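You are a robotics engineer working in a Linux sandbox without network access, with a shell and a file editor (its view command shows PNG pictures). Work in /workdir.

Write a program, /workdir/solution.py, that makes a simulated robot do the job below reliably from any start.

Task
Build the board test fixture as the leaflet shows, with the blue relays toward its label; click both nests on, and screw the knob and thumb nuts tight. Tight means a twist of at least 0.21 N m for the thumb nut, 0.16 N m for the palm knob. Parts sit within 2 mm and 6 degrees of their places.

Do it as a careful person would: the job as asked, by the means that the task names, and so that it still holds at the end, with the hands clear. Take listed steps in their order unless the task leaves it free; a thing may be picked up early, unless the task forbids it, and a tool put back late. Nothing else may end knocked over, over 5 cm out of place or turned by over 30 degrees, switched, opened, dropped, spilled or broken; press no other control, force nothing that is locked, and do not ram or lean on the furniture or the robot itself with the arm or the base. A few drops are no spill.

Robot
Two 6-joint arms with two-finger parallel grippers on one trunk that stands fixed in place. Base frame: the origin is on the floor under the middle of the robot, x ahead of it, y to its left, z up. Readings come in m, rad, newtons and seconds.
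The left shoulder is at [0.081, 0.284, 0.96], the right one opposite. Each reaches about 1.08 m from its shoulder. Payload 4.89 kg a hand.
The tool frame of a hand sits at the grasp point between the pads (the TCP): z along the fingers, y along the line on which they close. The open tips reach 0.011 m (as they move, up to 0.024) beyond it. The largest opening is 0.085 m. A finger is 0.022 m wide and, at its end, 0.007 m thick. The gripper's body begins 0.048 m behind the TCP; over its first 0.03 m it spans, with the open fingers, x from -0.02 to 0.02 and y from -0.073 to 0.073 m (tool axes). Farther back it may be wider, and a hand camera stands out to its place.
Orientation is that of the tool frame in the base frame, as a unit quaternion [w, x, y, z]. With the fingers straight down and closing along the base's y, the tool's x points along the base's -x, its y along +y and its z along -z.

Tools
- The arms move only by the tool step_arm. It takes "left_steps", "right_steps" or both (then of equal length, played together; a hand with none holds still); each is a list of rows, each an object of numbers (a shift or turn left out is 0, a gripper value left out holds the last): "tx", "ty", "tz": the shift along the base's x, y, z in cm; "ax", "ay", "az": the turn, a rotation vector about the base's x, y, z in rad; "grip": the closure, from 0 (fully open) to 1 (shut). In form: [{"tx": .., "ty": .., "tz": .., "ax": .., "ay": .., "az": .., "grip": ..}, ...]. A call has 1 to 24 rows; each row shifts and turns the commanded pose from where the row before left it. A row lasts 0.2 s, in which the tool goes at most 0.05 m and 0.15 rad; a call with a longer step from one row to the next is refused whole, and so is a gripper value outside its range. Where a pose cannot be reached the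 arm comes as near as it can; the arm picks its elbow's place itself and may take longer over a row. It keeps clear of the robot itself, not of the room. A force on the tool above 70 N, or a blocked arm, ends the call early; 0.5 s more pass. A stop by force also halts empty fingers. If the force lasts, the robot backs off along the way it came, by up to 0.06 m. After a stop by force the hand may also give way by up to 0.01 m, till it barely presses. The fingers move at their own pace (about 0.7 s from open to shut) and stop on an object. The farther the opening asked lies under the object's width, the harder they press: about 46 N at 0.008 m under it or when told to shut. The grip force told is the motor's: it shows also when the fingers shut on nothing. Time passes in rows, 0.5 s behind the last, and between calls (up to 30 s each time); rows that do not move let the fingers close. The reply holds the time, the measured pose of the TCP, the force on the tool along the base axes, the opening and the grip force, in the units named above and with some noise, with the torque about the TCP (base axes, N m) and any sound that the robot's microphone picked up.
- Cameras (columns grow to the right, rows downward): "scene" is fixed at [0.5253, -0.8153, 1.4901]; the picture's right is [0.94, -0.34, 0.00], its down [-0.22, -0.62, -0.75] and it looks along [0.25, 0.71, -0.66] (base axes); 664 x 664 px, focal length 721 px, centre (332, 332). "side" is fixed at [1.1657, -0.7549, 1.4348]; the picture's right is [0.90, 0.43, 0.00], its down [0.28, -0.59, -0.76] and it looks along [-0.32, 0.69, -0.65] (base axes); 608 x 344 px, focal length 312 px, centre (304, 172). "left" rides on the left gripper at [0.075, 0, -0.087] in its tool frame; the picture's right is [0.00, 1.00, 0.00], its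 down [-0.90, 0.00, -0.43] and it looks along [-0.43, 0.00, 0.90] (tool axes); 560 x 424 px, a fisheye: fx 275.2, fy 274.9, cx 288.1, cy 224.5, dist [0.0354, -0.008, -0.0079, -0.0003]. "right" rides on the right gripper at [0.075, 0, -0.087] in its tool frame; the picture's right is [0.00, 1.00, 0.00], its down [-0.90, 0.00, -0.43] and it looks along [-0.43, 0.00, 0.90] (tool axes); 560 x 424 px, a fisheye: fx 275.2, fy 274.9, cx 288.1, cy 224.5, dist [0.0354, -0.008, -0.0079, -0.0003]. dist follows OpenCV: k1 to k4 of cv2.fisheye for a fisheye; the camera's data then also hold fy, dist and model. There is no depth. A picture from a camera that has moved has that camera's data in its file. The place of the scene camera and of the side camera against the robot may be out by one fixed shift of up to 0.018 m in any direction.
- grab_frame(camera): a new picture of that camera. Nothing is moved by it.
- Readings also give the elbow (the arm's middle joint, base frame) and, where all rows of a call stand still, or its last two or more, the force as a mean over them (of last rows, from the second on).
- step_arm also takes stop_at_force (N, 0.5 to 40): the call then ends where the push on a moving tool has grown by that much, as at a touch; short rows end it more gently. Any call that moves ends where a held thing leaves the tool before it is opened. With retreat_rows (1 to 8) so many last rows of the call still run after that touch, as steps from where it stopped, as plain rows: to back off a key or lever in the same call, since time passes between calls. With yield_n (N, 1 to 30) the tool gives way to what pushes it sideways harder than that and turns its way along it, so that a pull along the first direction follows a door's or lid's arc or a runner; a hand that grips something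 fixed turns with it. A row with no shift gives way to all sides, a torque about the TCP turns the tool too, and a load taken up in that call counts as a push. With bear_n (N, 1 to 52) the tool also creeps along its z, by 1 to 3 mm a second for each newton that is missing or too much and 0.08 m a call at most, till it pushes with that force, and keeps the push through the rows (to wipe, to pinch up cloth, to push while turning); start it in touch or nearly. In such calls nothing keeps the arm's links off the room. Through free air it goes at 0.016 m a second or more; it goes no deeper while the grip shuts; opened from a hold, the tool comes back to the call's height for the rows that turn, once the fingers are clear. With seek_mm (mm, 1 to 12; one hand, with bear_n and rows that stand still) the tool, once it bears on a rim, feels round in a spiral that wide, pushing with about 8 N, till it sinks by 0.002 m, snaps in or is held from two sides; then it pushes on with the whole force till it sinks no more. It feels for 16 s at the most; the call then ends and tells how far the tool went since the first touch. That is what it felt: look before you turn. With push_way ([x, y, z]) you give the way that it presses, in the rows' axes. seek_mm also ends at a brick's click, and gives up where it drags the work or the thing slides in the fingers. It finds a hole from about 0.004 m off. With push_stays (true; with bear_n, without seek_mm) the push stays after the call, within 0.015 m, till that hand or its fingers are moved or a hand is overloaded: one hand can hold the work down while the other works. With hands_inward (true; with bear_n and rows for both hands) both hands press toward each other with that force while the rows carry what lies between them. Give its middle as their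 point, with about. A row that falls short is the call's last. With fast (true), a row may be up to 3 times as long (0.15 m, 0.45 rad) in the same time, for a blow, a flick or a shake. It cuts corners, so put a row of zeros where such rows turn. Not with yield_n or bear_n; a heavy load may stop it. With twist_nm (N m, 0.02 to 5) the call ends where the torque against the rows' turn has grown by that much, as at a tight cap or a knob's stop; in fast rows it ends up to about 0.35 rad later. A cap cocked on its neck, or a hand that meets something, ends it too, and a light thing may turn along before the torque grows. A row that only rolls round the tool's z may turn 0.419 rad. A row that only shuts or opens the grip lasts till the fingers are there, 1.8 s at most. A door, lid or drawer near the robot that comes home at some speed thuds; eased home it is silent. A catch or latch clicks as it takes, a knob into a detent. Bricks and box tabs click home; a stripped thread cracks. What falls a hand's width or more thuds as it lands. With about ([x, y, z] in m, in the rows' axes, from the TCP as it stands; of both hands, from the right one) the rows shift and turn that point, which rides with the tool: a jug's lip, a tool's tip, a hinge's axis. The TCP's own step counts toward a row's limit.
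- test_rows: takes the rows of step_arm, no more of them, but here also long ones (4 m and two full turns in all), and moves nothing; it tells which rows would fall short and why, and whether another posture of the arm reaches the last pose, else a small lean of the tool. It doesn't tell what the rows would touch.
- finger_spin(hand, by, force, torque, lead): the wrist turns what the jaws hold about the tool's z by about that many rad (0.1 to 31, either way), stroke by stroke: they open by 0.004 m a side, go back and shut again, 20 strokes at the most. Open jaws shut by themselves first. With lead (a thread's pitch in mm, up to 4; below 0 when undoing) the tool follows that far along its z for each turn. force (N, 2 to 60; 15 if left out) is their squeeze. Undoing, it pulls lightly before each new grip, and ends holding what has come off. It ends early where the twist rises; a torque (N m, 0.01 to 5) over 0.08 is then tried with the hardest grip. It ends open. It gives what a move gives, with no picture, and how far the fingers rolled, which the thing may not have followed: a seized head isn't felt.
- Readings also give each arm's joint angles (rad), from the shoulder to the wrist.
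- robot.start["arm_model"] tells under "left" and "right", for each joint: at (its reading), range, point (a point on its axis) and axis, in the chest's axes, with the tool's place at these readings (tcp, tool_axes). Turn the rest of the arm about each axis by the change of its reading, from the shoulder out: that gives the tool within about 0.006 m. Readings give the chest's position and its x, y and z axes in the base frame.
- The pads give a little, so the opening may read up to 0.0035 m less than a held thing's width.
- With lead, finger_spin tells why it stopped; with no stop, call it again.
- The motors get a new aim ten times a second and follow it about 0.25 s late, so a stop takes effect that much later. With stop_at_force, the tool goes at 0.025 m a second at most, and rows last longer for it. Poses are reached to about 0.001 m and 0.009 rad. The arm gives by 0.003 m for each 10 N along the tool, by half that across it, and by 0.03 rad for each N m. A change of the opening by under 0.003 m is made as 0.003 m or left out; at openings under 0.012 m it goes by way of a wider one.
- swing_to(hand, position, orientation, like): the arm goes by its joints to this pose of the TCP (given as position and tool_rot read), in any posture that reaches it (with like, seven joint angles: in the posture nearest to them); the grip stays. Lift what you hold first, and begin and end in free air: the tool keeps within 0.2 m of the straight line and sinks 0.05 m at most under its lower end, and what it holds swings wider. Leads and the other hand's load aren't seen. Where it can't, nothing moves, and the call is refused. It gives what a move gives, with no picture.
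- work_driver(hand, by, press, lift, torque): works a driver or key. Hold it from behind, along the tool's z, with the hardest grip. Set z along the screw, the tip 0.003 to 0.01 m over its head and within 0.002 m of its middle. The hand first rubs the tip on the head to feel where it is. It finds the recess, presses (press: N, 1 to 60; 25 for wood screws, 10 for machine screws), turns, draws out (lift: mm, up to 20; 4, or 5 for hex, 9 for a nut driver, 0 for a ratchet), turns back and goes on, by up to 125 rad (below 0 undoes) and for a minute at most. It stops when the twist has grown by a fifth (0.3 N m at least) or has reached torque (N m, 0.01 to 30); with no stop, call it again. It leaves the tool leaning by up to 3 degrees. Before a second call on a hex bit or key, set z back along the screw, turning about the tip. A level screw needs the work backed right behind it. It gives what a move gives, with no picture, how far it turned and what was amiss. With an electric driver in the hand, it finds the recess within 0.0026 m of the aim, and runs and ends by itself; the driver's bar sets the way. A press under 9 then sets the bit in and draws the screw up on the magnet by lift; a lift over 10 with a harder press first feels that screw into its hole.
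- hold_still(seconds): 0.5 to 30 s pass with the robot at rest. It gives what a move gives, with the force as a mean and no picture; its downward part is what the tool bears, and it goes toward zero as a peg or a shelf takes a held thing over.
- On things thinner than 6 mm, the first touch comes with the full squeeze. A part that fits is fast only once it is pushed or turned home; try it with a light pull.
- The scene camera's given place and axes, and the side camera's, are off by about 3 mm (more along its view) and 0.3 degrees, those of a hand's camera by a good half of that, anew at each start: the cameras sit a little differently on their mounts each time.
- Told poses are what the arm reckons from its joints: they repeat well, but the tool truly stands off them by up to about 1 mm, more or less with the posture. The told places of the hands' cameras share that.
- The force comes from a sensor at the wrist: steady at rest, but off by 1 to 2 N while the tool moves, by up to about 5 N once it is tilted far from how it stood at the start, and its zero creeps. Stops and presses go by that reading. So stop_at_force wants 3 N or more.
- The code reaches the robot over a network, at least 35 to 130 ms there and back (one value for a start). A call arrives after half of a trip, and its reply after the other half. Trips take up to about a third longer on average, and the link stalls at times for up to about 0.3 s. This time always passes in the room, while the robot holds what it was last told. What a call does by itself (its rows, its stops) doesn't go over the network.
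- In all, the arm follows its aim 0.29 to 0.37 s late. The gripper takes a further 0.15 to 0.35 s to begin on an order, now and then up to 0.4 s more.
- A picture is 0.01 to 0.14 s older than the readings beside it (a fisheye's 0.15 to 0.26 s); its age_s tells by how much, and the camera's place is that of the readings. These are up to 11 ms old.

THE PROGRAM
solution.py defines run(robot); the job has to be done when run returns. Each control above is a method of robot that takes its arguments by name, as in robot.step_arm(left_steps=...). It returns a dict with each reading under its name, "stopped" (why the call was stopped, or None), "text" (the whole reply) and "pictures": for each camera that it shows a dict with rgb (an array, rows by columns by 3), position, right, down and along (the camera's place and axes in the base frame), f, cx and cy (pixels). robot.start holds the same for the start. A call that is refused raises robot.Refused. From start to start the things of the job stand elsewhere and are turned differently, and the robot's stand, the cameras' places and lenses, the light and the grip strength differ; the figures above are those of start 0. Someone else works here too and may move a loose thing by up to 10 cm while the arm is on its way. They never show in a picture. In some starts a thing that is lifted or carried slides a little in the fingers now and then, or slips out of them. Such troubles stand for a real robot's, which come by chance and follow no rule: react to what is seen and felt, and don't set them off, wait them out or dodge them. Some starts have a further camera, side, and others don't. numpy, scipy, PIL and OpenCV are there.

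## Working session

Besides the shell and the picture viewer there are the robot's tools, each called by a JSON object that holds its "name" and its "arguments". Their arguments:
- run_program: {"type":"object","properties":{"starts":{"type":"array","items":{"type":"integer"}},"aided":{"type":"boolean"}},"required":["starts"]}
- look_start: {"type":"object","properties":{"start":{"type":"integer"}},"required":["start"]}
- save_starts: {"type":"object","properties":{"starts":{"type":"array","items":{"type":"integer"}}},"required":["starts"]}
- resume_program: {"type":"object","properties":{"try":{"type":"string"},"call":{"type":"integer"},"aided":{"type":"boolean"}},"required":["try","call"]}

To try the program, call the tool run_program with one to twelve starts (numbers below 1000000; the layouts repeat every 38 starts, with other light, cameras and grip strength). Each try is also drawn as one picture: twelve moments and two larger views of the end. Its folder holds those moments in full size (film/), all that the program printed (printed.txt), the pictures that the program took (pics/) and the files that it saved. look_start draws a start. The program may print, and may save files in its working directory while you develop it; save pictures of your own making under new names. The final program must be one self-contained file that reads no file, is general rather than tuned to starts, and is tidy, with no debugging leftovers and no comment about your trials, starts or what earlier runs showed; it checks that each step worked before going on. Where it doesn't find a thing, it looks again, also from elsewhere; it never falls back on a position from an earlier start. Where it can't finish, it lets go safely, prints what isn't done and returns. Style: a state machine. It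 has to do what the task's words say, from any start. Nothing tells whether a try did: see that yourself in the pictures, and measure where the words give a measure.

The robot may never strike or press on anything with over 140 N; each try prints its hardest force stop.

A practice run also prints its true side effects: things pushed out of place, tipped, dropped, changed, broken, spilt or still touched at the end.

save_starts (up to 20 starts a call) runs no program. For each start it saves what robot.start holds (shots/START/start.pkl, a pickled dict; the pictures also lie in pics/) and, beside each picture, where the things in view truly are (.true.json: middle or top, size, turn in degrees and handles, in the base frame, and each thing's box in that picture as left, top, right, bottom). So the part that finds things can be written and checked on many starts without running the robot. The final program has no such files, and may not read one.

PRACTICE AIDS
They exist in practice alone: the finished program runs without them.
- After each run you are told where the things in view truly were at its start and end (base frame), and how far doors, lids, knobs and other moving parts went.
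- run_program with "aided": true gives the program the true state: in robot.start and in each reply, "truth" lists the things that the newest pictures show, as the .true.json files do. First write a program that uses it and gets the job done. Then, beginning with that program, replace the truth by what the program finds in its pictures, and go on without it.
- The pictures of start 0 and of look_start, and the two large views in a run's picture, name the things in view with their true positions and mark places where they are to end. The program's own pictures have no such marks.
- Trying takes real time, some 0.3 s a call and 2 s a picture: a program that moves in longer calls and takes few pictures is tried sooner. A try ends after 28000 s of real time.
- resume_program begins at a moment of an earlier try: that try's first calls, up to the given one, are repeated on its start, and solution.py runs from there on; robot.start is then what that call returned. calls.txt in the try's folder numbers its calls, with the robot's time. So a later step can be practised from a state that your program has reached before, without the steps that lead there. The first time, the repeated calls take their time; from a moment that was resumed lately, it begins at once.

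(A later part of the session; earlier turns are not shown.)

{"name": "run_program", "arguments": {"starts": [116,121,152,160,161,164,171,172,174,179,185,189], "aided": true}}

```text
start 116: the program ran to its end; ended at 1388 s after 742 calls; force stops 0; side effects: none; picture: runs/027_start116/film.png
truly, at the start (base frame, m): fixture base middle [0.758, -0.072, 0.791], turned -109.0 degrees; relay board middle [0.548, -0.367, 0.753], turned -156.0 degrees; brass pillar middle [0.565, 0.285, 0.76], turned -174.0 degrees; brass pillar middle [0.624, 0.279, 0.751], turned -150.0 degrees; brass pillar middle [0.89, 0.136, 0.76], turned -60.0 degrees; brass pillar middle [0.839, 0.358, 0.76], turned 51.0 degrees; probe plate middle [0.784, -0.31, 0.764], turned -96.0 degrees; press plate middle [0.694, -0.3, 0.769], turned -96.0 degrees; probe block middle [0.873, -0.023, 0.749], turned -52.0 degrees; spring sleeve middle [0.557, 0.389, 0.755], turned 97.0 degrees; presser pin middle [0.87, 0.314, 0.756], turned -89.0 degrees; probe block middle [0.641, 0.165, 0.749], turned 144.0 degrees; spring sleeve middle [0.578, 0.085, 0.755], turned 152.0 degrees; presser pin middle [0.792, 0.084, 0.756], turned -179.0 degrees; board nest middle [0.625, 0.273, 0.745], turned -125.0 degrees; thumb nut middle [0.651, -0.457, 0.747], turned -36.0 degrees
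truly, at the end (base frame, m): fixture base middle [0.758, -0.072, 0.791], turned -109.0 degrees; relay board middle [0.759, -0.072, 0.768], turned -109.0 degrees; brass pillar middle [0.759, -0.127, 0.77], turned -64.0 degrees; brass pillar middle [0.757, -0.017, 0.77], turned -34.0 degrees; brass pillar middle [0.724, -0.115, 0.77], turned -4.0 degrees; probe plate middle [0.758, -0.072, 0.787], turned -109.0 degrees; press plate middle [0.758, -0.072, 0.83], turned -109.0 degrees; probe block middle [0.75, -0.096, 0.79], turned 71.0 degrees; spring sleeve middle [0.734, -0.142, 0.806], turned 35.0 degrees; presser pin middle [0.75, -0.097, 0.823], turned -160.0 degrees; probe block middle [0.767, -0.047, 0.79], turned -109.0 degrees; spring sleeve middle [0.782, -0.002, 0.806], turned 148.0 degrees; presser pin middle [0.767, -0.047, 0.823], turned -176.0 degrees; board nest middle [0.767, -0.047, 0.796], turned -108.0 degrees; thumb nut middle [0.782, -0.002, 0.836], turned -63.0 degrees; board nest middle [0.75, -0.096, 0.797], turned 71.0 degrees
The fixture is built.

start 121: the program ran to its end; ended at 1522 s after 842 calls; force stops 0; side effects: none; picture: runs/027_start121/film.png
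truly, at the start (base frame, m): fixture base middle [0.837, -0.09, 0.791], turned 105.0 degrees; relay board middle [0.65, -0.136, 0.759], turned 121.0 degrees; brass pillar middle [0.908, 0.274, 0.76], turned 134.0 degrees; brass pillar middle [0.727, 0.135, 0.76], turned 62.0 degrees; brass pillar middle [0.936, 0.091, 0.76], turned 15.0 degrees; brass pillar middle [0.603, 0.064, 0.76], turned -78.0 degrees; probe plate middle [0.856, -0.312, 0.764], turned -88.0 degrees; press plate middle [0.766, -0.315, 0.769], turned -88.0 degrees; probe block middle [0.785, 0.055, 0.749], turned -146.0 degrees; spring sleeve middle [0.655, -0.049, 0.755], turned -70.0 degrees; presser pin middle [0.647, 0.335, 0.756], turned 50.0 degrees; probe block middle [0.711, 0.28, 0.749], turned -84.0 degrees; spring sleeve middle [0.66, 0.04, 0.755], turned -53.0 degrees; presser pin middle [0.774, 0.384, 0.756], turned -130.0 degrees; board nest middle [0.592, 0.24, 0.745], turned 75.0 degrees; thumb nut middle [0.633, -0.118, 0.749], turned -113.0 degrees
truly, at the end (base frame, m): fixture base middle [0.837, -0.09, 0.791], turned 105.0 degrees; relay board middle [0.837, -0.09, 0.768], turned 105.0 degrees; brass pillar middle [0.869, -0.135, 0.77], turned 0.0 degrees; brass pillar middle [0.805, -0.045, 0.77], turned 91.0 degrees; brass pillar middle [0.842, -0.035, 0.77], turned 5.0 degrees; brass pillar middle [0.832, -0.145, 0.77], turned -151.0 degrees; probe plate middle [0.837, -0.09, 0.787], turned -75.0 degrees; press plate middle [0.837, -0.09, 0.83], turned -75.0 degrees; probe block middle [0.844, -0.115, 0.79], turned 105.0 degrees; spring sleeve middle [0.817, -0.019, 0.806], turned -65.0 degrees; presser pin middle [0.843, -0.115, 0.823], turned -4.0 degrees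; probe block middle [0.83, -0.065, 0.79], turned -75.0 degrees; spring sleeve middle [0.856, -0.162, 0.806], turned -51.0 degrees; presser pin middle [0.83, -0.065, 0.823], turned 90.0 degrees; board nest middle [0.83, -0.065, 0.796], turned 105.0 degrees; thumb nut middle [0.856, -0.162, 0.836], turned 105.0 degrees
grasp: the sleeve has moved
The fixture is built.

start 152: the program ran to its end; ended at 2909 s after 1447 calls; force stops 0; side effects: none; picture: runs/027_start152/film.png
truly, at the start (base frame, m): fixture base middle [0.787, -0.049, 0.791], turned -16.0 degrees; relay board middle [0.826, -0.411, 0.748], turned 70.0 degrees; brass pillar middle [0.699, 0.334, 0.771], turned -49.0 degrees; brass pillar middle [0.786, 0.132, 0.76], turned -132.0 degrees; brass pillar middle [0.723, 0.098, 0.76], turned 93.0 degrees; brass pillar middle [0.638, 0.151, 0.76], turned 19.0 degrees; probe plate middle [0.961, -0.264, 0.764], turned -98.0 degrees; press plate middle [0.872, -0.251, 0.769], turned -98.0 degrees; probe block middle [0.633, 0.265, 0.749], turned 123.0 degrees; spring sleeve middle [0.759, 0.069, 0.755], turned -101.0 degrees; presser pin middle [0.816, 0.416, 0.756], turned -131.0 degrees; probe block middle [0.865, 0.432, 0.749], turned -3.0 degrees; spring sleeve middle [0.679, 0.184, 0.755], turned 175.0 degrees; presser pin middle [0.727, 0.194, 0.756], turned 142.0 degrees; board nest middle [0.71, 0.315, 0.745], turned -90.0 degrees; thumb nut middle [0.924, -0.415, 0.747], turned 111.0 degrees
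truly, at the end (base frame, m): fixture base middle [0.787, -0.049, 0.791], turned -16.0 degrees; relay board middle [0.787, -0.049, 0.768], turned -15.0 degrees; brass pillar middle [0.842, -0.045, 0.77], turned -84.0 degrees; brass pillar middle [0.732, -0.054, 0.77], turned 134.0 degrees; brass pillar middle [0.832, -0.082, 0.77], turned 75.0 degrees; brass pillar middle [0.742, -0.017, 0.77], turned -166.0 degrees; probe plate middle [0.787, -0.049, 0.787], turned -16.0 degrees; press plate middle [0.787, -0.049, 0.819], turned 164.0 degrees; probe block middle [0.813, -0.056, 0.79], turned 164.0 degrees; spring sleeve middle [0.858, -0.069, 0.806], turned -118.0 degrees; presser pin middle [0.811, -0.056, 0.823], turned -64.0 degrees; probe block middle [0.763, -0.042, 0.79], turned -16.0 degrees; spring sleeve middle [0.716, -0.029, 0.806], turned 161.0 degrees; presser pin middle [0.762, -0.042, 0.823], turned 116.0 degrees; board nest middle [0.762, -0.042, 0.797], turned 164.0 degrees; thumb nut middle [0.924, -0.415, 0.747], turned 111.0 degrees
carry: the relay board slipped out
carry: the pillar slipped out
carry: the probe block slipped out
carry: the probe block slipped out
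grasp: the probe block slipped out
grasp: the probe block has moved
carry: the press plate slipped out
carry: the presser pin slipped out
carry: the presser pin slipped out
insert: the palm knob met no seat
insert: the palm knob met no seat
insert: the palm knob met no seat
insert: the palm knob met no seat
insert: the palm knob met no seat
insert: the palm knob met no seat
insert: the palm knob met no seat
insert: the palm knob met no seat
insert: the palm knob met no seat
grasp: the palm knob slipped out
Not done: palm knob, thumb nut, thumb nut, tightening the nuts

start 160: the program ran to its end; ended at 1253 s after 703 calls; force stops 0; side effects: none; picture: runs/027_start160/film.png
truly, at the start (base frame, m): fixture base middle [0.643, 0.039, 0.791], turned 33.0 degrees; relay board middle [0.581, -0.11, 0.748], turned 172.0 degrees; brass pillar middle [0.874, 0.086, 0.76], turned 120.0 degrees; brass pillar middle [0.864, 0.304, 0.76], turned -59.0 degrees; brass pillar middle [0.845, 0.08, 0.76], turned -9.0 degrees; brass pillar middle [0.767, 0.455, 0.76], turned 55.0 degrees; probe plate middle [0.841, -0.237, 0.764], turned -62.0 degrees; press plate middle [0.762, -0.279, 0.769], turned -62.0 degrees; probe block middle [0.549, 0.329, 0.749], turned 75.0 degrees; spring sleeve middle [0.631, 0.247, 0.755], turned 135.0 degrees; presser pin middle [0.845, 0.022, 0.756], turned 20.0 degrees; probe block middle [0.792, -0.043, 0.749], turned -15.0 degrees; spring sleeve middle [0.623, 0.396, 0.755], turned -29.0 degrees; presser pin middle [0.888, 0.423, 0.756], turned 94.0 degrees; board nest middle [0.681, 0.495, 0.745], turned 84.0 degrees; thumb nut middle [0.549, -0.238, 0.747], turned 13.0 degrees
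truly, at the end (base frame, m): fixture base middle [0.643, 0.039, 0.791], turned 33.0 degrees; relay board middle [0.643, 0.039, 0.768], turned 33.0 degrees; brass pillar middle [0.589, 0.027, 0.77], turned 17.0 degrees; brass pillar middle [0.609, -0.005, 0.77], turned -12.0 degrees; brass pillar middle [0.697, 0.051, 0.77], turned 31.0 degrees; probe plate middle [0.643, 0.039, 0.787], turned 33.0 degrees; press plate middle [0.644, 0.039, 0.83], turned 32.0 degrees; probe block middle [0.665, 0.052, 0.79], turned 32.0 degrees; spring sleeve middle [0.706, 0.079, 0.806], turned 134.0 degrees; presser pin middle [0.621, 0.025, 0.823], turned 39.0 degrees; probe block middle [0.621, 0.024, 0.79], turned 33.0 degrees; spring sleeve middle [0.581, -0.001, 0.806], turned -125.0 degrees; presser pin middle [0.665, 0.053, 0.823], turned 70.0 degrees; board nest middle [0.665, 0.053, 0.797], turned -148.0 degrees; thumb nut middle [0.581, -0.001, 0.843], turned -130.0 degrees; board nest middle [0.621, 0.025, 0.797], turned 33.0 degrees
carry: the relay board slipped out
carry: the nest slipped out
carry: the sleeve slipped out
carry: the sleeve slipped out
grasp: the right hand was held up
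grasp: the left hand was held up
carry: the press plate slipped out
carry: the thumb nut slipped out
Not done: tightening the nuts

start 161: the program ran to its end; ended at 1114 s after 522 calls; force stops 0; side effects: none; picture: runs/027_start161/film.png
truly, at the start (base frame, m): fixture base middle [0.68, -0.14, 0.791], turned -178.0 degrees; relay board middle [0.739, -0.53, 0.748], turned 131.0 degrees; brass pillar middle [0.722, -0.006, 0.76], turned -175.0 degrees; brass pillar middle [0.788, 0.353, 0.76], turned -29.0 degrees; brass pillar middle [0.57, 0.375, 0.76], turned 128.0 degrees; brass pillar middle [0.729, 0.178, 0.76], turned -89.0 degrees; probe plate middle [0.878, -0.292, 0.764], turned -83.0 degrees; press plate middle [0.789, -0.302, 0.769], turned -83.0 degrees; probe block middle [0.654, 0.038, 0.749], turned 22.0 degrees; spring sleeve middle [0.643, 0.38, 0.755], turned 74.0 degrees; presser pin middle [0.937, 0.057, 0.756], turned 115.0 degrees; probe block middle [0.924, -0.146, 0.749], turned 168.0 degrees; spring sleeve middle [0.595, -0.052, 0.755], turned -153.0 degrees; presser pin middle [0.943, 0.295, 0.756], turned 62.0 degrees; board nest middle [0.627, 0.244, 0.745], turned -156.0 degrees; thumb nut middle [0.727, -0.428, 0.747], turned -58.0 degrees
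truly, at the end (base frame, m): fixture base middle [0.648, -0.145, 0.796], turned -175.0 degrees; relay board middle [0.647, -0.146, 0.773], turned -175.0 degrees; brass pillar middle [0.701, -0.159, 0.772], turned -146.0 degrees; brass pillar middle [0.743, 0.007, 0.76], turned 90.0 degrees; brass pillar middle [0.697, -0.122, 0.772], turned -87.0 degrees; probe plate middle [0.878, -0.292, 0.764], turned -83.0 degrees; press plate middle [0.789, -0.302, 0.769], turned -83.0 degrees; probe block middle [0.654, 0.038, 0.749], turned 22.0 degrees; spring sleeve middle [0.643, 0.38, 0.755], turned 74.0 degrees; presser pin middle [0.937, 0.057, 0.756], turned 115.0 degrees; probe block middle [0.924, -0.146, 0.749], turned 168.0 degrees; spring sleeve middle [0.595, -0.052, 0.755], turned -153.0 degrees; presser pin middle [0.943, 0.295, 0.756], turned 62.0 degrees; board nest middle [0.627, 0.244, 0.745], turned -156.0 degrees; thumb nut middle [0.727, -0.428, 0.747], turned -58.0 degrees; board nest middle [0.935, 0.371, 0.745], turned 67.0 degrees
grasp: the relay board has moved
carry: the pillar slipped out
carry: the pillar slipped out
grasp: the fingers missed the pillar
grasp: the fingers missed the pillar
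carry: the pillar slipped out
grasp: the right hand was held up
grasp: the right hand was held up
drag: the right hand was held up
drag: no way to get at the pillar
insert: the pillar does not go in
audit: the pillar is not in its place
Not done: pillar, pillar, probe plate, probe block, probe block, nest, nest, sleeve, sleeve, press plate, presser pin, presser pin, palm knob, thumb nut, thumb nut, tightening the nuts

start 164: the program ran to its end; ended at 850 s after 430 calls; force stops 0; side effects: jig probe plate is still touched; picture: runs/027_start164/film.png
truly, at the start (base frame, m): fixture base middle [0.729, 0.017, 0.791], turned 85.0 degrees; relay board middle [0.565, 0.009, 0.748], turned -9.0 degrees; brass pillar middle [0.811, 0.141, 0.76], turned 162.0 degrees; brass pillar middle [0.823, 0.191, 0.76], turned 19.0 degrees; brass pillar middle [0.534, 0.2, 0.76], turned 169.0 degrees; brass pillar middle [0.834, 0.001, 0.76], turned 45.0 degrees; probe plate middle [0.841, -0.316, 0.764], turned -109.0 degrees; press plate middle [0.756, -0.286, 0.769], turned -109.0 degrees; probe block middle [0.529, 0.251, 0.749], turned 122.0 degrees; spring sleeve middle [0.643, 0.023, 0.755], turned 83.0 degrees; presser pin middle [0.589, 0.467, 0.756], turned -166.0 degrees; probe block middle [0.623, 0.21, 0.749], turned -108.0 degrees; spring sleeve middle [0.558, -0.057, 0.755], turned -33.0 degrees; presser pin middle [0.642, 0.281, 0.756], turned -79.0 degrees; board nest middle [0.56, 0.13, 0.745], turned 39.0 degrees; thumb nut middle [0.549, -0.475, 0.747], turned 128.0 degrees
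truly, at the end (base frame, m): fixture base middle [0.729, 0.017, 0.791], turned 85.0 degrees; relay board middle [0.723, 0.018, 0.773], turned 86.0 degrees; brass pillar middle [0.752, 0.067, 0.77], turned 73.0 degrees; brass pillar middle [0.706, -0.034, 0.77], turned -31.0 degrees; brass pillar middle [0.744, -0.037, 0.77], turned 146.0 degrees; brass pillar middle [0.714, 0.07, 0.77], turned 62.0 degrees; probe plate middle [0.642, -0.033, 0.784], turned -30.0 degrees; press plate middle [0.756, -0.286, 0.769], turned -109.0 degrees; probe block middle [0.529, 0.251, 0.749], turned 122.0 degrees; spring sleeve middle [0.643, 0.023, 0.755], turned 83.0 degrees; presser pin middle [0.589, 0.467, 0.756], turned -166.0 degrees; probe block middle [0.629, 0.232, 0.749], turned -139.0 degrees; spring sleeve middle [0.558, -0.057, 0.755], turned -33.0 degrees; presser pin middle [0.642, 0.281, 0.756], turned -79.0 degrees; board nest middle [0.56, 0.13, 0.745], turned 39.0 degrees; thumb nut middle [0.549, -0.475, 0.747], turned 128.0 degrees
carry: the pillar slipped out
carry: the pillar slipped out
grasp: the pillar slipped out
carry: the pillar slipped out
carry: the probe plate slipped out
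set_down: the left hand was held up
set_down: the left hand was held up
set_down: the left hand was held up
set_down: the left hand was held up
set_down: the left hand was held up
set_down: the left hand was held up
set_down: the left hand was held up
set_down: the left hand was held up
set_down: the left hand was held up
set_down: the left hand was held up
set_down: the left hand was held up
set_down: the left hand was held up
set_down: the left hand was held up
set_down: the left hand was held up
set_down: the left hand was held up
set_down: the left hand was held up
set_down: the left hand was held up
set_down: the left hand was held up
set_down: the left hand was held up
Not done: probe plate, probe block, probe block, nest, nest, sleeve, sleeve, press plate, presser pin, presser pin, palm knob, thumb nut, thumb nut, tightening the nuts

start 171: the program ran to its end; ended at 2619 s after 1362 calls; force stops 0; side effects: none; picture: runs/027_start171/film.png
truly, at the start (base frame, m): fixture base middle [0.735, -0.046, 0.791], turned -116.0 degrees; relay board middle [0.488, -0.284, 0.748], turned -54.0 degrees; brass pillar middle [0.711, 0.298, 0.76], turned 154.0 degrees; brass pillar middle [0.849, 0.102, 0.76], turned -95.0 degrees; brass pillar middle [0.782, 0.187, 0.76], turned -140.0 degrees; brass pillar middle [0.601, 0.048, 0.76], turned -41.0 degrees; probe plate middle [0.782, -0.35, 0.764], turned -94.0 degrees; press plate middle [0.692, -0.344, 0.769], turned -94.0 degrees; probe block middle [0.503, 0.218, 0.749], turned 73.0 degrees; spring sleeve middle [0.576, 0.218, 0.755], turned -26.0 degrees; presser pin middle [0.58, -0.128, 0.756], turned 39.0 degrees; probe block middle [0.609, 0.334, 0.749], turned -53.0 degrees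; spring sleeve middle [0.889, 0.21, 0.755], turned 68.0 degrees; presser pin middle [0.831, 0.208, 0.756], turned 130.0 degrees; board nest middle [0.513, 0.383, 0.745], turned 32.0 degrees; thumb nut middle [0.631, -0.513, 0.747], turned -10.0 degrees
truly, at the end (base frame, m): fixture base middle [0.735, -0.046, 0.791], turned -116.0 degrees; relay board middle [0.735, -0.046, 0.768], turned -116.0 degrees; brass pillar middle [0.696, -0.085, 0.77], turned 22.0 degrees; brass pillar middle [0.741, 0.009, 0.77], turned -58.0 degrees; brass pillar middle [0.73, -0.102, 0.77], turned -54.0 degrees; probe plate middle [0.736, -0.046, 0.787], turned 64.0 degrees; press plate middle [0.736, -0.046, 0.83], turned 64.0 degrees; probe block middle [0.725, -0.07, 0.79], turned -116.0 degrees; spring sleeve middle [0.703, -0.112, 0.806], turned -48.0 degrees; presser pin middle [0.724, -0.07, 0.823], turned 95.0 degrees; probe block middle [0.747, -0.022, 0.79], turned 64.0 degrees; spring sleeve middle [0.768, 0.021, 0.806], turned 42.0 degrees; presser pin middle [0.747, -0.023, 0.823], turned 157.0 degrees; board nest middle [0.724, -0.07, 0.797], turned -116.0 degrees; thumb nut middle [0.703, -0.113, 0.843], turned -129.0 degrees; board nest middle [0.747, -0.023, 0.797], turned -116.0 degrees
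carry: the relay board slipped out
grasp: the right hand was held up
search: nothing found
carry: the pillar slipped out
carry: the probe plate slipped out
carry: the probe block slipped out
carry: the press plate slipped out
carry: the presser pin slipped out
grasp: the right hand was held up
grasp: the right hand was held up
grasp: the right hand was held up
grasp: the right hand was held up
grasp: the right hand was held up
grasp: the right hand was held up
grasp: the right hand was held up
grasp: the right hand was held up
carry: the thumb nut slipped out
Not done: tightening the nuts

start 172: the program ran to its end; ended at 2166 s after 1119 calls; force stops 0; side effects: none; picture: runs/027_start172/film.png
truly, at the start (base frame, m): fixture base middle [0.617, -0.394, 0.791], turned 61.0 degrees; relay board middle [0.419, -0.457, 0.76], turned 10.0 degrees; brass pillar middle [0.862, -0.054, 0.76], turned 13.0 degrees; brass pillar middle [0.833, -0.42, 0.76], turned -34.0 degrees; brass pillar middle [0.682, -0.133, 0.76], turned 112.0 degrees; brass pillar middle [0.61, -0.562, 0.76], turned -60.0 degrees; probe plate middle [0.553, -0.696, 0.764], turned -130.0 degrees; press plate middle [0.485, -0.638, 0.769], turned -130.0 degrees; probe block middle [0.883, -0.004, 0.749], turned -60.0 degrees; spring sleeve middle [0.719, -0.285, 0.755], turned 156.0 degrees; presser pin middle [0.991, -0.272, 0.756], turned 23.0 degrees; probe block middle [1.013, -0.404, 0.749], turned -40.0 degrees; spring sleeve middle [0.81, -0.07, 0.755], turned 114.0 degrees; presser pin middle [0.893, -0.418, 0.756], turned 109.0 degrees; board nest middle [0.759, -0.122, 0.745], turned 46.0 degrees; thumb nut middle [0.407, -0.473, 0.749], turned -102.0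 degrees
truly, at the end (base frame, m): fixture base middle [0.617, -0.394, 0.791], turned 61.0 degrees; relay board middle [0.617, -0.394, 0.768], turned 61.0 degrees; brass pillar middle [0.576, -0.43, 0.77], turned -74.0 degrees; brass pillar middle [0.626, -0.339, 0.77], turned 138.0 degrees; probe plate middle [0.618, -0.394, 0.787], turned 61.0 degrees; press plate middle [0.617, -0.394, 0.83], turned 61.0 degrees; probe block middle [0.631, -0.371, 0.79], turned -119.0 degrees; spring sleeve middle [0.654, -0.329, 0.806], turned 162.0 degrees; presser pin middle [0.63, -0.372, 0.823], turned 26.0 degrees; probe block middle [0.605, -0.417, 0.79], turned 61.0 degrees; spring sleeve middle [0.581, -0.459, 0.806], turned 100.0 degrees; presser pin middle [0.605, -0.417, 0.823], turned 38.0 degrees; board nest middle [0.605, -0.417, 0.797], turned 61.0 degrees; thumb nut middle [0.582, -0.459, 0.843], turned 88.0 degrees; board nest middle [0.63, -0.371, 0.797], turned 61.0 degrees; thumb nut middle [0.653, -0.329, 0.843], turned -51.0 degrees
carry: the pillar slipped out
carry: the probe block slipped out
carry: the probe block slipped out
carry: the sleeve slipped out
carry: the press plate slipped out
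carry: the presser pin slipped out
Not done: tightening the nuts

start 174: the program ran to its end; ended at 1425 s after 752 calls; force stops 0; side effects: none; picture: runs/027_start174/film.png
truly, at the start (base frame, m): fixture base middle [0.806, -0.06, 0.791], turned 140.0 degrees; relay board middle [0.528, -0.359, 0.748], turned 68.0 degrees; brass pillar middle [0.559, 0.385, 0.76], turned -17.0 degrees; brass pillar middle [0.756, 0.281, 0.76], turned -49.0 degrees; brass pillar middle [0.68, 0.358, 0.76], turned -24.0 degrees; brass pillar middle [0.794, 0.106, 0.76], turned 6.0 degrees; probe plate middle [0.803, -0.319, 0.764], turned -90.0 degrees; press plate middle [0.713, -0.32, 0.769], turned -90.0 degrees; probe block middle [0.819, 0.149, 0.749], turned 0.0 degrees; spring sleeve middle [0.558, 0.006, 0.755], turned 87.0 degrees; presser pin middle [0.784, 0.37, 0.756], turned 81.0 degrees; probe block middle [0.54, 0.215, 0.749], turned -85.0 degrees; spring sleeve middle [0.55, -0.04, 0.755], turned -155.0 degrees; presser pin middle [0.562, 0.08, 0.756], turned 128.0 degrees; board nest middle [0.626, -0.028, 0.745], turned -79.0 degrees; thumb nut middle [0.909, -0.443, 0.747], turned -165.0 degrees
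truly, at the end (base frame, m): fixture base middle [0.806, -0.06, 0.791], turned 140.0 degrees; relay board middle [0.806, -0.06, 0.768], turned 140.0 degrees; brass pillar middle [0.834, -0.108, 0.77], turned -84.0 degrees; brass pillar middle [0.754, -0.042, 0.77], turned -110.0 degrees; brass pillar middle [0.858, -0.079, 0.77], turned 50.0 degrees; probe plate middle [0.806, -0.06, 0.787], turned 140.0 degrees; press plate middle [0.806, -0.061, 0.83], turned -40.0 degrees; probe block middle [0.786, -0.044, 0.79], turned -40.0 degrees; spring sleeve middle [0.749, -0.013, 0.806], turned 82.0 degrees; presser pin middle [0.826, -0.077, 0.823], turned -40.0 degrees; probe block middle [0.826, -0.077, 0.79], turned 140.0 degrees; spring sleeve middle [0.863, -0.108, 0.806], turned -174.0 degrees; presser pin middle [0.786, -0.044, 0.823], turned 121.0 degrees; board nest middle [0.826, -0.077, 0.797], turned 140.0 degrees; thumb nut middle [0.749, -0.013, 0.843], turned 54.0 degrees; board nest middle [0.786, -0.044, 0.797], turned 140.0 degrees
carry: the pillar slipped out
carry: the pillar slipped out
carry: the probe plate slipped out
grasp: the probe block has moved
carry: the thumb nut slipped out
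Not done: tightening the nuts

start 179: the program ran to its end; ended at 1943 s after 901 calls; force stops 0; side effects: none; picture: runs/027_start179/film.png
truly, at the start (base frame, m): fixture base middle [0.624, -0.06, 0.791], turned -175.0 degrees; relay board middle [0.651, -0.459, 0.748], turned 74.0 degrees; brass pillar middle [0.566, 0.382, 0.76], turned -146.0 degrees; brass pillar middle [0.832, 0.131, 0.76], turned -174.0 degrees; brass pillar middle [0.634, 0.42, 0.76], turned 92.0 degrees; brass pillar middle [0.738, 0.379, 0.76], turned 98.0 degrees; probe plate middle [0.786, -0.294, 0.764], turned -85.0 degrees; press plate middle [0.696, -0.301, 0.769], turned -85.0 degrees; probe block middle [0.477, 0.101, 0.749], turned -147.0 degrees; spring sleeve middle [0.468, -0.08, 0.755], turned -87.0 degrees; presser pin middle [0.504, 0.281, 0.756], turned -124.0 degrees; probe block middle [0.666, 0.055, 0.749], turned -44.0 degrees; spring sleeve middle [0.533, 0.18, 0.755], turned -156.0 degrees; presser pin middle [0.592, 0.112, 0.756], turned -26.0 degrees; board nest middle [0.792, 0.059, 0.745], turned 44.0 degrees; thumb nut middle [0.707, -0.164, 0.747], turned 7.0 degrees
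truly, at the end (base frame, m): fixture base middle [0.624, -0.06, 0.791], turned -175.0 degrees; relay board middle [0.624, -0.06, 0.768], turned -175.0 degrees; brass pillar middle [0.675, -0.037, 0.77], turned -170.0 degrees; brass pillar middle [0.677, -0.075, 0.77], turned 154.0 degrees; brass pillar middle [0.571, -0.045, 0.77], turned -159.0 degrees; brass pillar middle [0.574, -0.083, 0.77], turned 154.0 degrees; probe plate middle [0.624, -0.06, 0.787], turned 5.0 degrees; press plate middle [0.624, -0.06, 0.83], turned -175.0 degrees; probe block middle [0.599, -0.063, 0.79], turned -175.0 degrees; spring sleeve middle [0.698, -0.054, 0.806], turned -169.0 degrees; presser pin middle [0.649, -0.058, 0.823], turned -155.0 degrees; probe block middle [0.65, -0.058, 0.79], turned 4.0 degrees; spring sleeve middle [0.55, -0.066, 0.806], turned 177.0 degrees; presser pin middle [0.636, -0.262, 0.752], turned -3.0 degrees; board nest middle [0.598, -0.063, 0.797], turned 5.0 degrees; thumb nut middle [0.707, -0.164, 0.747], turned 7.0 degrees
carry: the pillar slipped out
carry: the sleeve slipped out
carry: the press plate slipped out
carry: the presser pin slipped out
search: nothing found
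search: nothing found
Not done: presser pin, palm knob, thumb nut, thumb nut, tightening the nuts

start 185: the program ran to its end; ended at 1251 s after 714 calls; force stops 0; side effects: none; picture: runs/027_start185/film.png
truly, at the start (base frame, m): fixture base middle [0.62, -0.052, 0.791], turned -108.0 degrees; relay board middle [0.494, -0.133, 0.748], turned -90.0 degrees; brass pillar middle [0.796, 0.195, 0.76], turned 64.0 degrees; brass pillar middle [0.764, 0.36, 0.76], turned -77.0 degrees; brass pillar middle [0.61, 0.355, 0.76], turned -65.0 degrees; brass pillar middle [0.788, 0.236, 0.76], turned -12.0 degrees; probe plate middle [0.746, -0.268, 0.764], turned -90.0 degrees; press plate middle [0.656, -0.268, 0.769], turned -90.0 degrees; probe block middle [0.782, 0.019, 0.749], turned 40.0 degrees; spring sleeve middle [0.67, 0.371, 0.755], turned 40.0 degrees; presser pin middle [0.599, 0.191, 0.756], turned -89.0 degrees; probe block middle [0.495, 0.025, 0.749], turned -160.0 degrees; spring sleeve middle [0.608, 0.146, 0.755], turned 94.0 degrees; presser pin middle [0.507, 0.162, 0.756], turned -170.0 degrees; board nest middle [0.539, 0.269, 0.745], turned 1.0 degrees; thumb nut middle [0.62, -0.508, 0.747], turned -158.0 degrees
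truly, at the end (base frame, m): fixture base middle [0.62, -0.052, 0.791], turned -108.0 degrees; relay board middle [0.619, -0.052, 0.768], turned -108.0 degrees; brass pillar middle [0.618, 0.003, 0.77], turned 89.0 degrees; brass pillar middle [0.585, -0.096, 0.77], turned -62.0 degrees; probe plate middle [0.619, -0.052, 0.787], turned -108.0 degrees; press plate middle [0.619, -0.052, 0.83], turned -108.0 degrees; probe block middle [0.627, -0.027, 0.79], turned 73.0 degrees; spring sleeve middle [0.596, -0.123, 0.806], turned -1.0 degrees; presser pin middle [0.627, -0.028, 0.823], turned -91.0 degrees; probe block middle [0.611, -0.077, 0.79], turned -108.0 degrees; spring sleeve middle [0.643, 0.018, 0.806], turned 77.0 degrees; presser pin middle [0.612, -0.077, 0.823], turned 146.0 degrees; board nest middle [0.627, -0.027, 0.798], turned -106.0 degrees; thumb nut middle [0.597, -0.123, 0.843], turned 92.0 degrees; board nest middle [0.611, -0.077, 0.797], turned -108.0 degrees; thumb nut middle [0.642, 0.018, 0.843], turned 70.0 degrees
carry: the pillar slipped out
carry: the probe plate slipped out
insert: the probe plate slipped out
carry: the probe block slipped out
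insert: the probe block does not go in
carry: the nest slipped out
carry: the nest slipped out
carry: the press plate slipped out
carry: the presser pin slipped out
Not done: tightening the nuts

start 189: the program ran to its end; ended at 1120 s after 655 calls; force stops 0; side effects: none; picture: runs/027_start189/film.png
truly, at the start (base frame, m): fixture base middle [0.451, -0.007, 0.791], turned -171.0 degrees; relay board middle [0.518, -0.142, 0.748], turned 30.0 degrees; brass pillar middle [0.517, 0.301, 0.76], turned -134.0 degrees; brass pillar middle [0.708, 0.257, 0.76], turned 39.0 degrees; brass pillar middle [0.437, 0.099, 0.76], turned 50.0 degrees; brass pillar middle [0.715, -0.129, 0.76], turned -13.0 degrees; probe plate middle [0.634, -0.274, 0.764], turned -83.0 degrees; press plate middle [0.544, -0.285, 0.769], turned -83.0 degrees; probe block middle [0.759, 0.292, 0.749], turned -172.0 degrees; spring sleeve middle [0.447, -0.149, 0.755], turned -88.0 degrees; presser pin middle [0.58, 0.1, 0.756], turned 73.0 degrees; probe block middle [0.641, 0.053, 0.749], turned 129.0 degrees; spring sleeve middle [0.723, -0.047, 0.755], turned -27.0 degrees; presser pin middle [0.792, 0.201, 0.756], turned -144.0 degrees; board nest middle [0.453, 0.171, 0.745], turned -30.0 degrees; thumb nut middle [0.804, -0.341, 0.747], turned 42.0 degrees
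truly, at the end (base frame, m): fixture base middle [0.451, -0.007, 0.791], turned -171.0 degrees; relay board middle [0.451, -0.007, 0.768], turned -171.0 degrees; brass pillar middle [0.505, -0.018, 0.77], turned 145.0 degrees; brass pillar middle [0.402, -0.033, 0.77], turned 26.0 degrees; brass pillar middle [0.397, 0.004, 0.77], turned -22.0 degrees; brass pillar middle [0.499, 0.02, 0.77], turned 4.0 degrees; probe plate middle [0.451, -0.007, 0.787], turned 9.0 degrees; press plate middle [0.451, -0.007, 0.83], turned 9.0 degrees; probe block middle [0.477, -0.003, 0.79], turned -171.0 degrees; spring sleeve middle [0.524, 0.005, 0.806], turned -86.0 degrees; presser pin middle [0.425, -0.011, 0.823], turned 61.0 degrees; probe block middle [0.425, -0.01, 0.79], turned -171.0 degrees; spring sleeve middle [0.378, -0.018, 0.806], turned -45.0 degrees; presser pin middle [0.476, -0.003, 0.823], turned 180.0 degrees; board nest middle [0.425, -0.011, 0.797], turned 9.0 degrees; thumb nut middle [0.524, 0.005, 0.843], turned -130.0 degrees
carry: the pillar slipped out
carry: the pillar slipped out
carry: the probe plate slipped out
carry: the press plate slipped out
carry: the thumb nut slipped out
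Not done: tightening the nuts
```

```bash
cd /workdir && ls && ls runs | tail -30 && cat solution.py | tail -20
```

```text
dev
first
pics
runs
shots
solution.py
src
src_021
src_022
src_024
src_026
start0
v
025_start113
025_start143
025_start76
025_start82
025_start87
025_start88
025_start95
025_start98
026_start115
026_start116
026_start117
026_start121
026_start127
026_start134
026_start139
026_start144
026_start149
026_start150
027_start116
027_start121
027_start152
027_start160
027_start161
027_start164
027_start171
027_start172
027_start174
027_start179
027_start185
027_start189
import os, sys
sys.path.insert(0, '/workdir/dev')
from harness import run, OPT
OPT.update(quick=True, drop={'*': 0.3}, special={116: dict(probe=True), 121: dict(probe=True)})
```

```bash
cd /workdir; wc -l src/*.py
```

```text
   241 src/a_geometry.py
    40 src/b1_hand.py
    39 src/b2_parts.py
   108 src/b3_kinds.py
   278 src/c_view.py
   385 src/d_world.py
   141 src/e_arms.py
    95 src/f_space.py
   238 src/g_plan.py
   517 src/h_job.py
  2082 total
```

```bash
cd /workdir && for s in 152 161 164 171 179 160 172 185 174 189; do [ -d runs/027_start$s/pics ] && mv runs/027_start$s/pics runs/027_start$s/keep; ls runs/027_start$s | tr '\n' ' '; echo; done; grep PROBE runs/027_*/log.txt; df -h /workdir | tail -1; free -g; nproc
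```

```text
calls.txt film film.png keep log.txt printed.txt rec.pkl snaps.pkl solution.py 
calls.txt film film.png keep log.txt printed.txt rec.pkl snaps.pkl solution.py 
calls.txt film film.png keep log.txt printed.txt rec.pkl snaps.pkl solution.py 
calls.txt film film.png keep log.txt printed.txt rec.pkl snaps.pkl solution.py 
calls.txt film film.png keep log.txt printed.txt rec.pkl snaps.pkl solution.py 
calls.txt film film.png keep log.txt printed.txt rec.pkl snaps.pkl solution.py 
calls.txt film film.png keep log.txt printed.txt rec.pkl snaps.pkl solution.py 
calls.txt film film.png keep log.txt printed.txt rec.pkl snaps.pkl solution.py 
calls.txt film film.png keep log.txt printed.txt rec.pkl snaps.pkl solution.py 
calls.txt film film.png keep log.txt printed.txt rec.pkl snaps.pkl solution.py 
runs/027_start116/log.txt:[693] PROBE palm knob [0.03, -0.28, -0.28, -0.27, -0.23, -0.21, -0.19, -0.17, -0.12, -0.09, -0.05, -0.02, -0.03, -0.02, -0.02]
runs/027_start116/log.txt:[717] PROBE thumb nut [-0.01, -0.1, -0.08, -0.06, -0.07, -0.11, -0.14, -0.08, -0.07, -0.13, -0.14, -0.07, -0.05, -0.04, -0.06]
runs/027_start116/log.txt:[740] PROBE thumb nut [0.01, -0.05, 0.01, -0.02, 0.2, -0.09, -0.29, -0.51, -0.51, -0.53, -0.49, -0.48, -0.44, -0.47, -0.42]
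runs/027_start121/log.txt:[793] PROBE palm knob [0.0, -0.28, -0.29, -0.27, -0.24, -0.21, -0.18, -0.15, -0.11, -0.1, -0.05, -0.03, -0.02, -0.04, -0.03]
runs/027_start121/log.txt:[816] PROBE thumb nut [0.0, -0.14, -0.17, -0.14, -0.18, -0.18, -0.15, -0.16, -0.12, -0.14, -0.14, -0.15, -0.15, -0.14, -0.13]
runs/027_start121/log.txt:[840] PROBE thumb nut [0.13, 0.13, 0.2, -0.16, -0.46, -0.55, -0.67, -0.55, -0.49, -0.52, -0.56, -0.51, -0.47, -0.52, -0.47]
/dev/vda        252G  5.2G   77G   7% /
               total        used        free      shared  buff/cache   available
Mem:               3           0           3           0           0           3
Swap:              0           0           0
2
```

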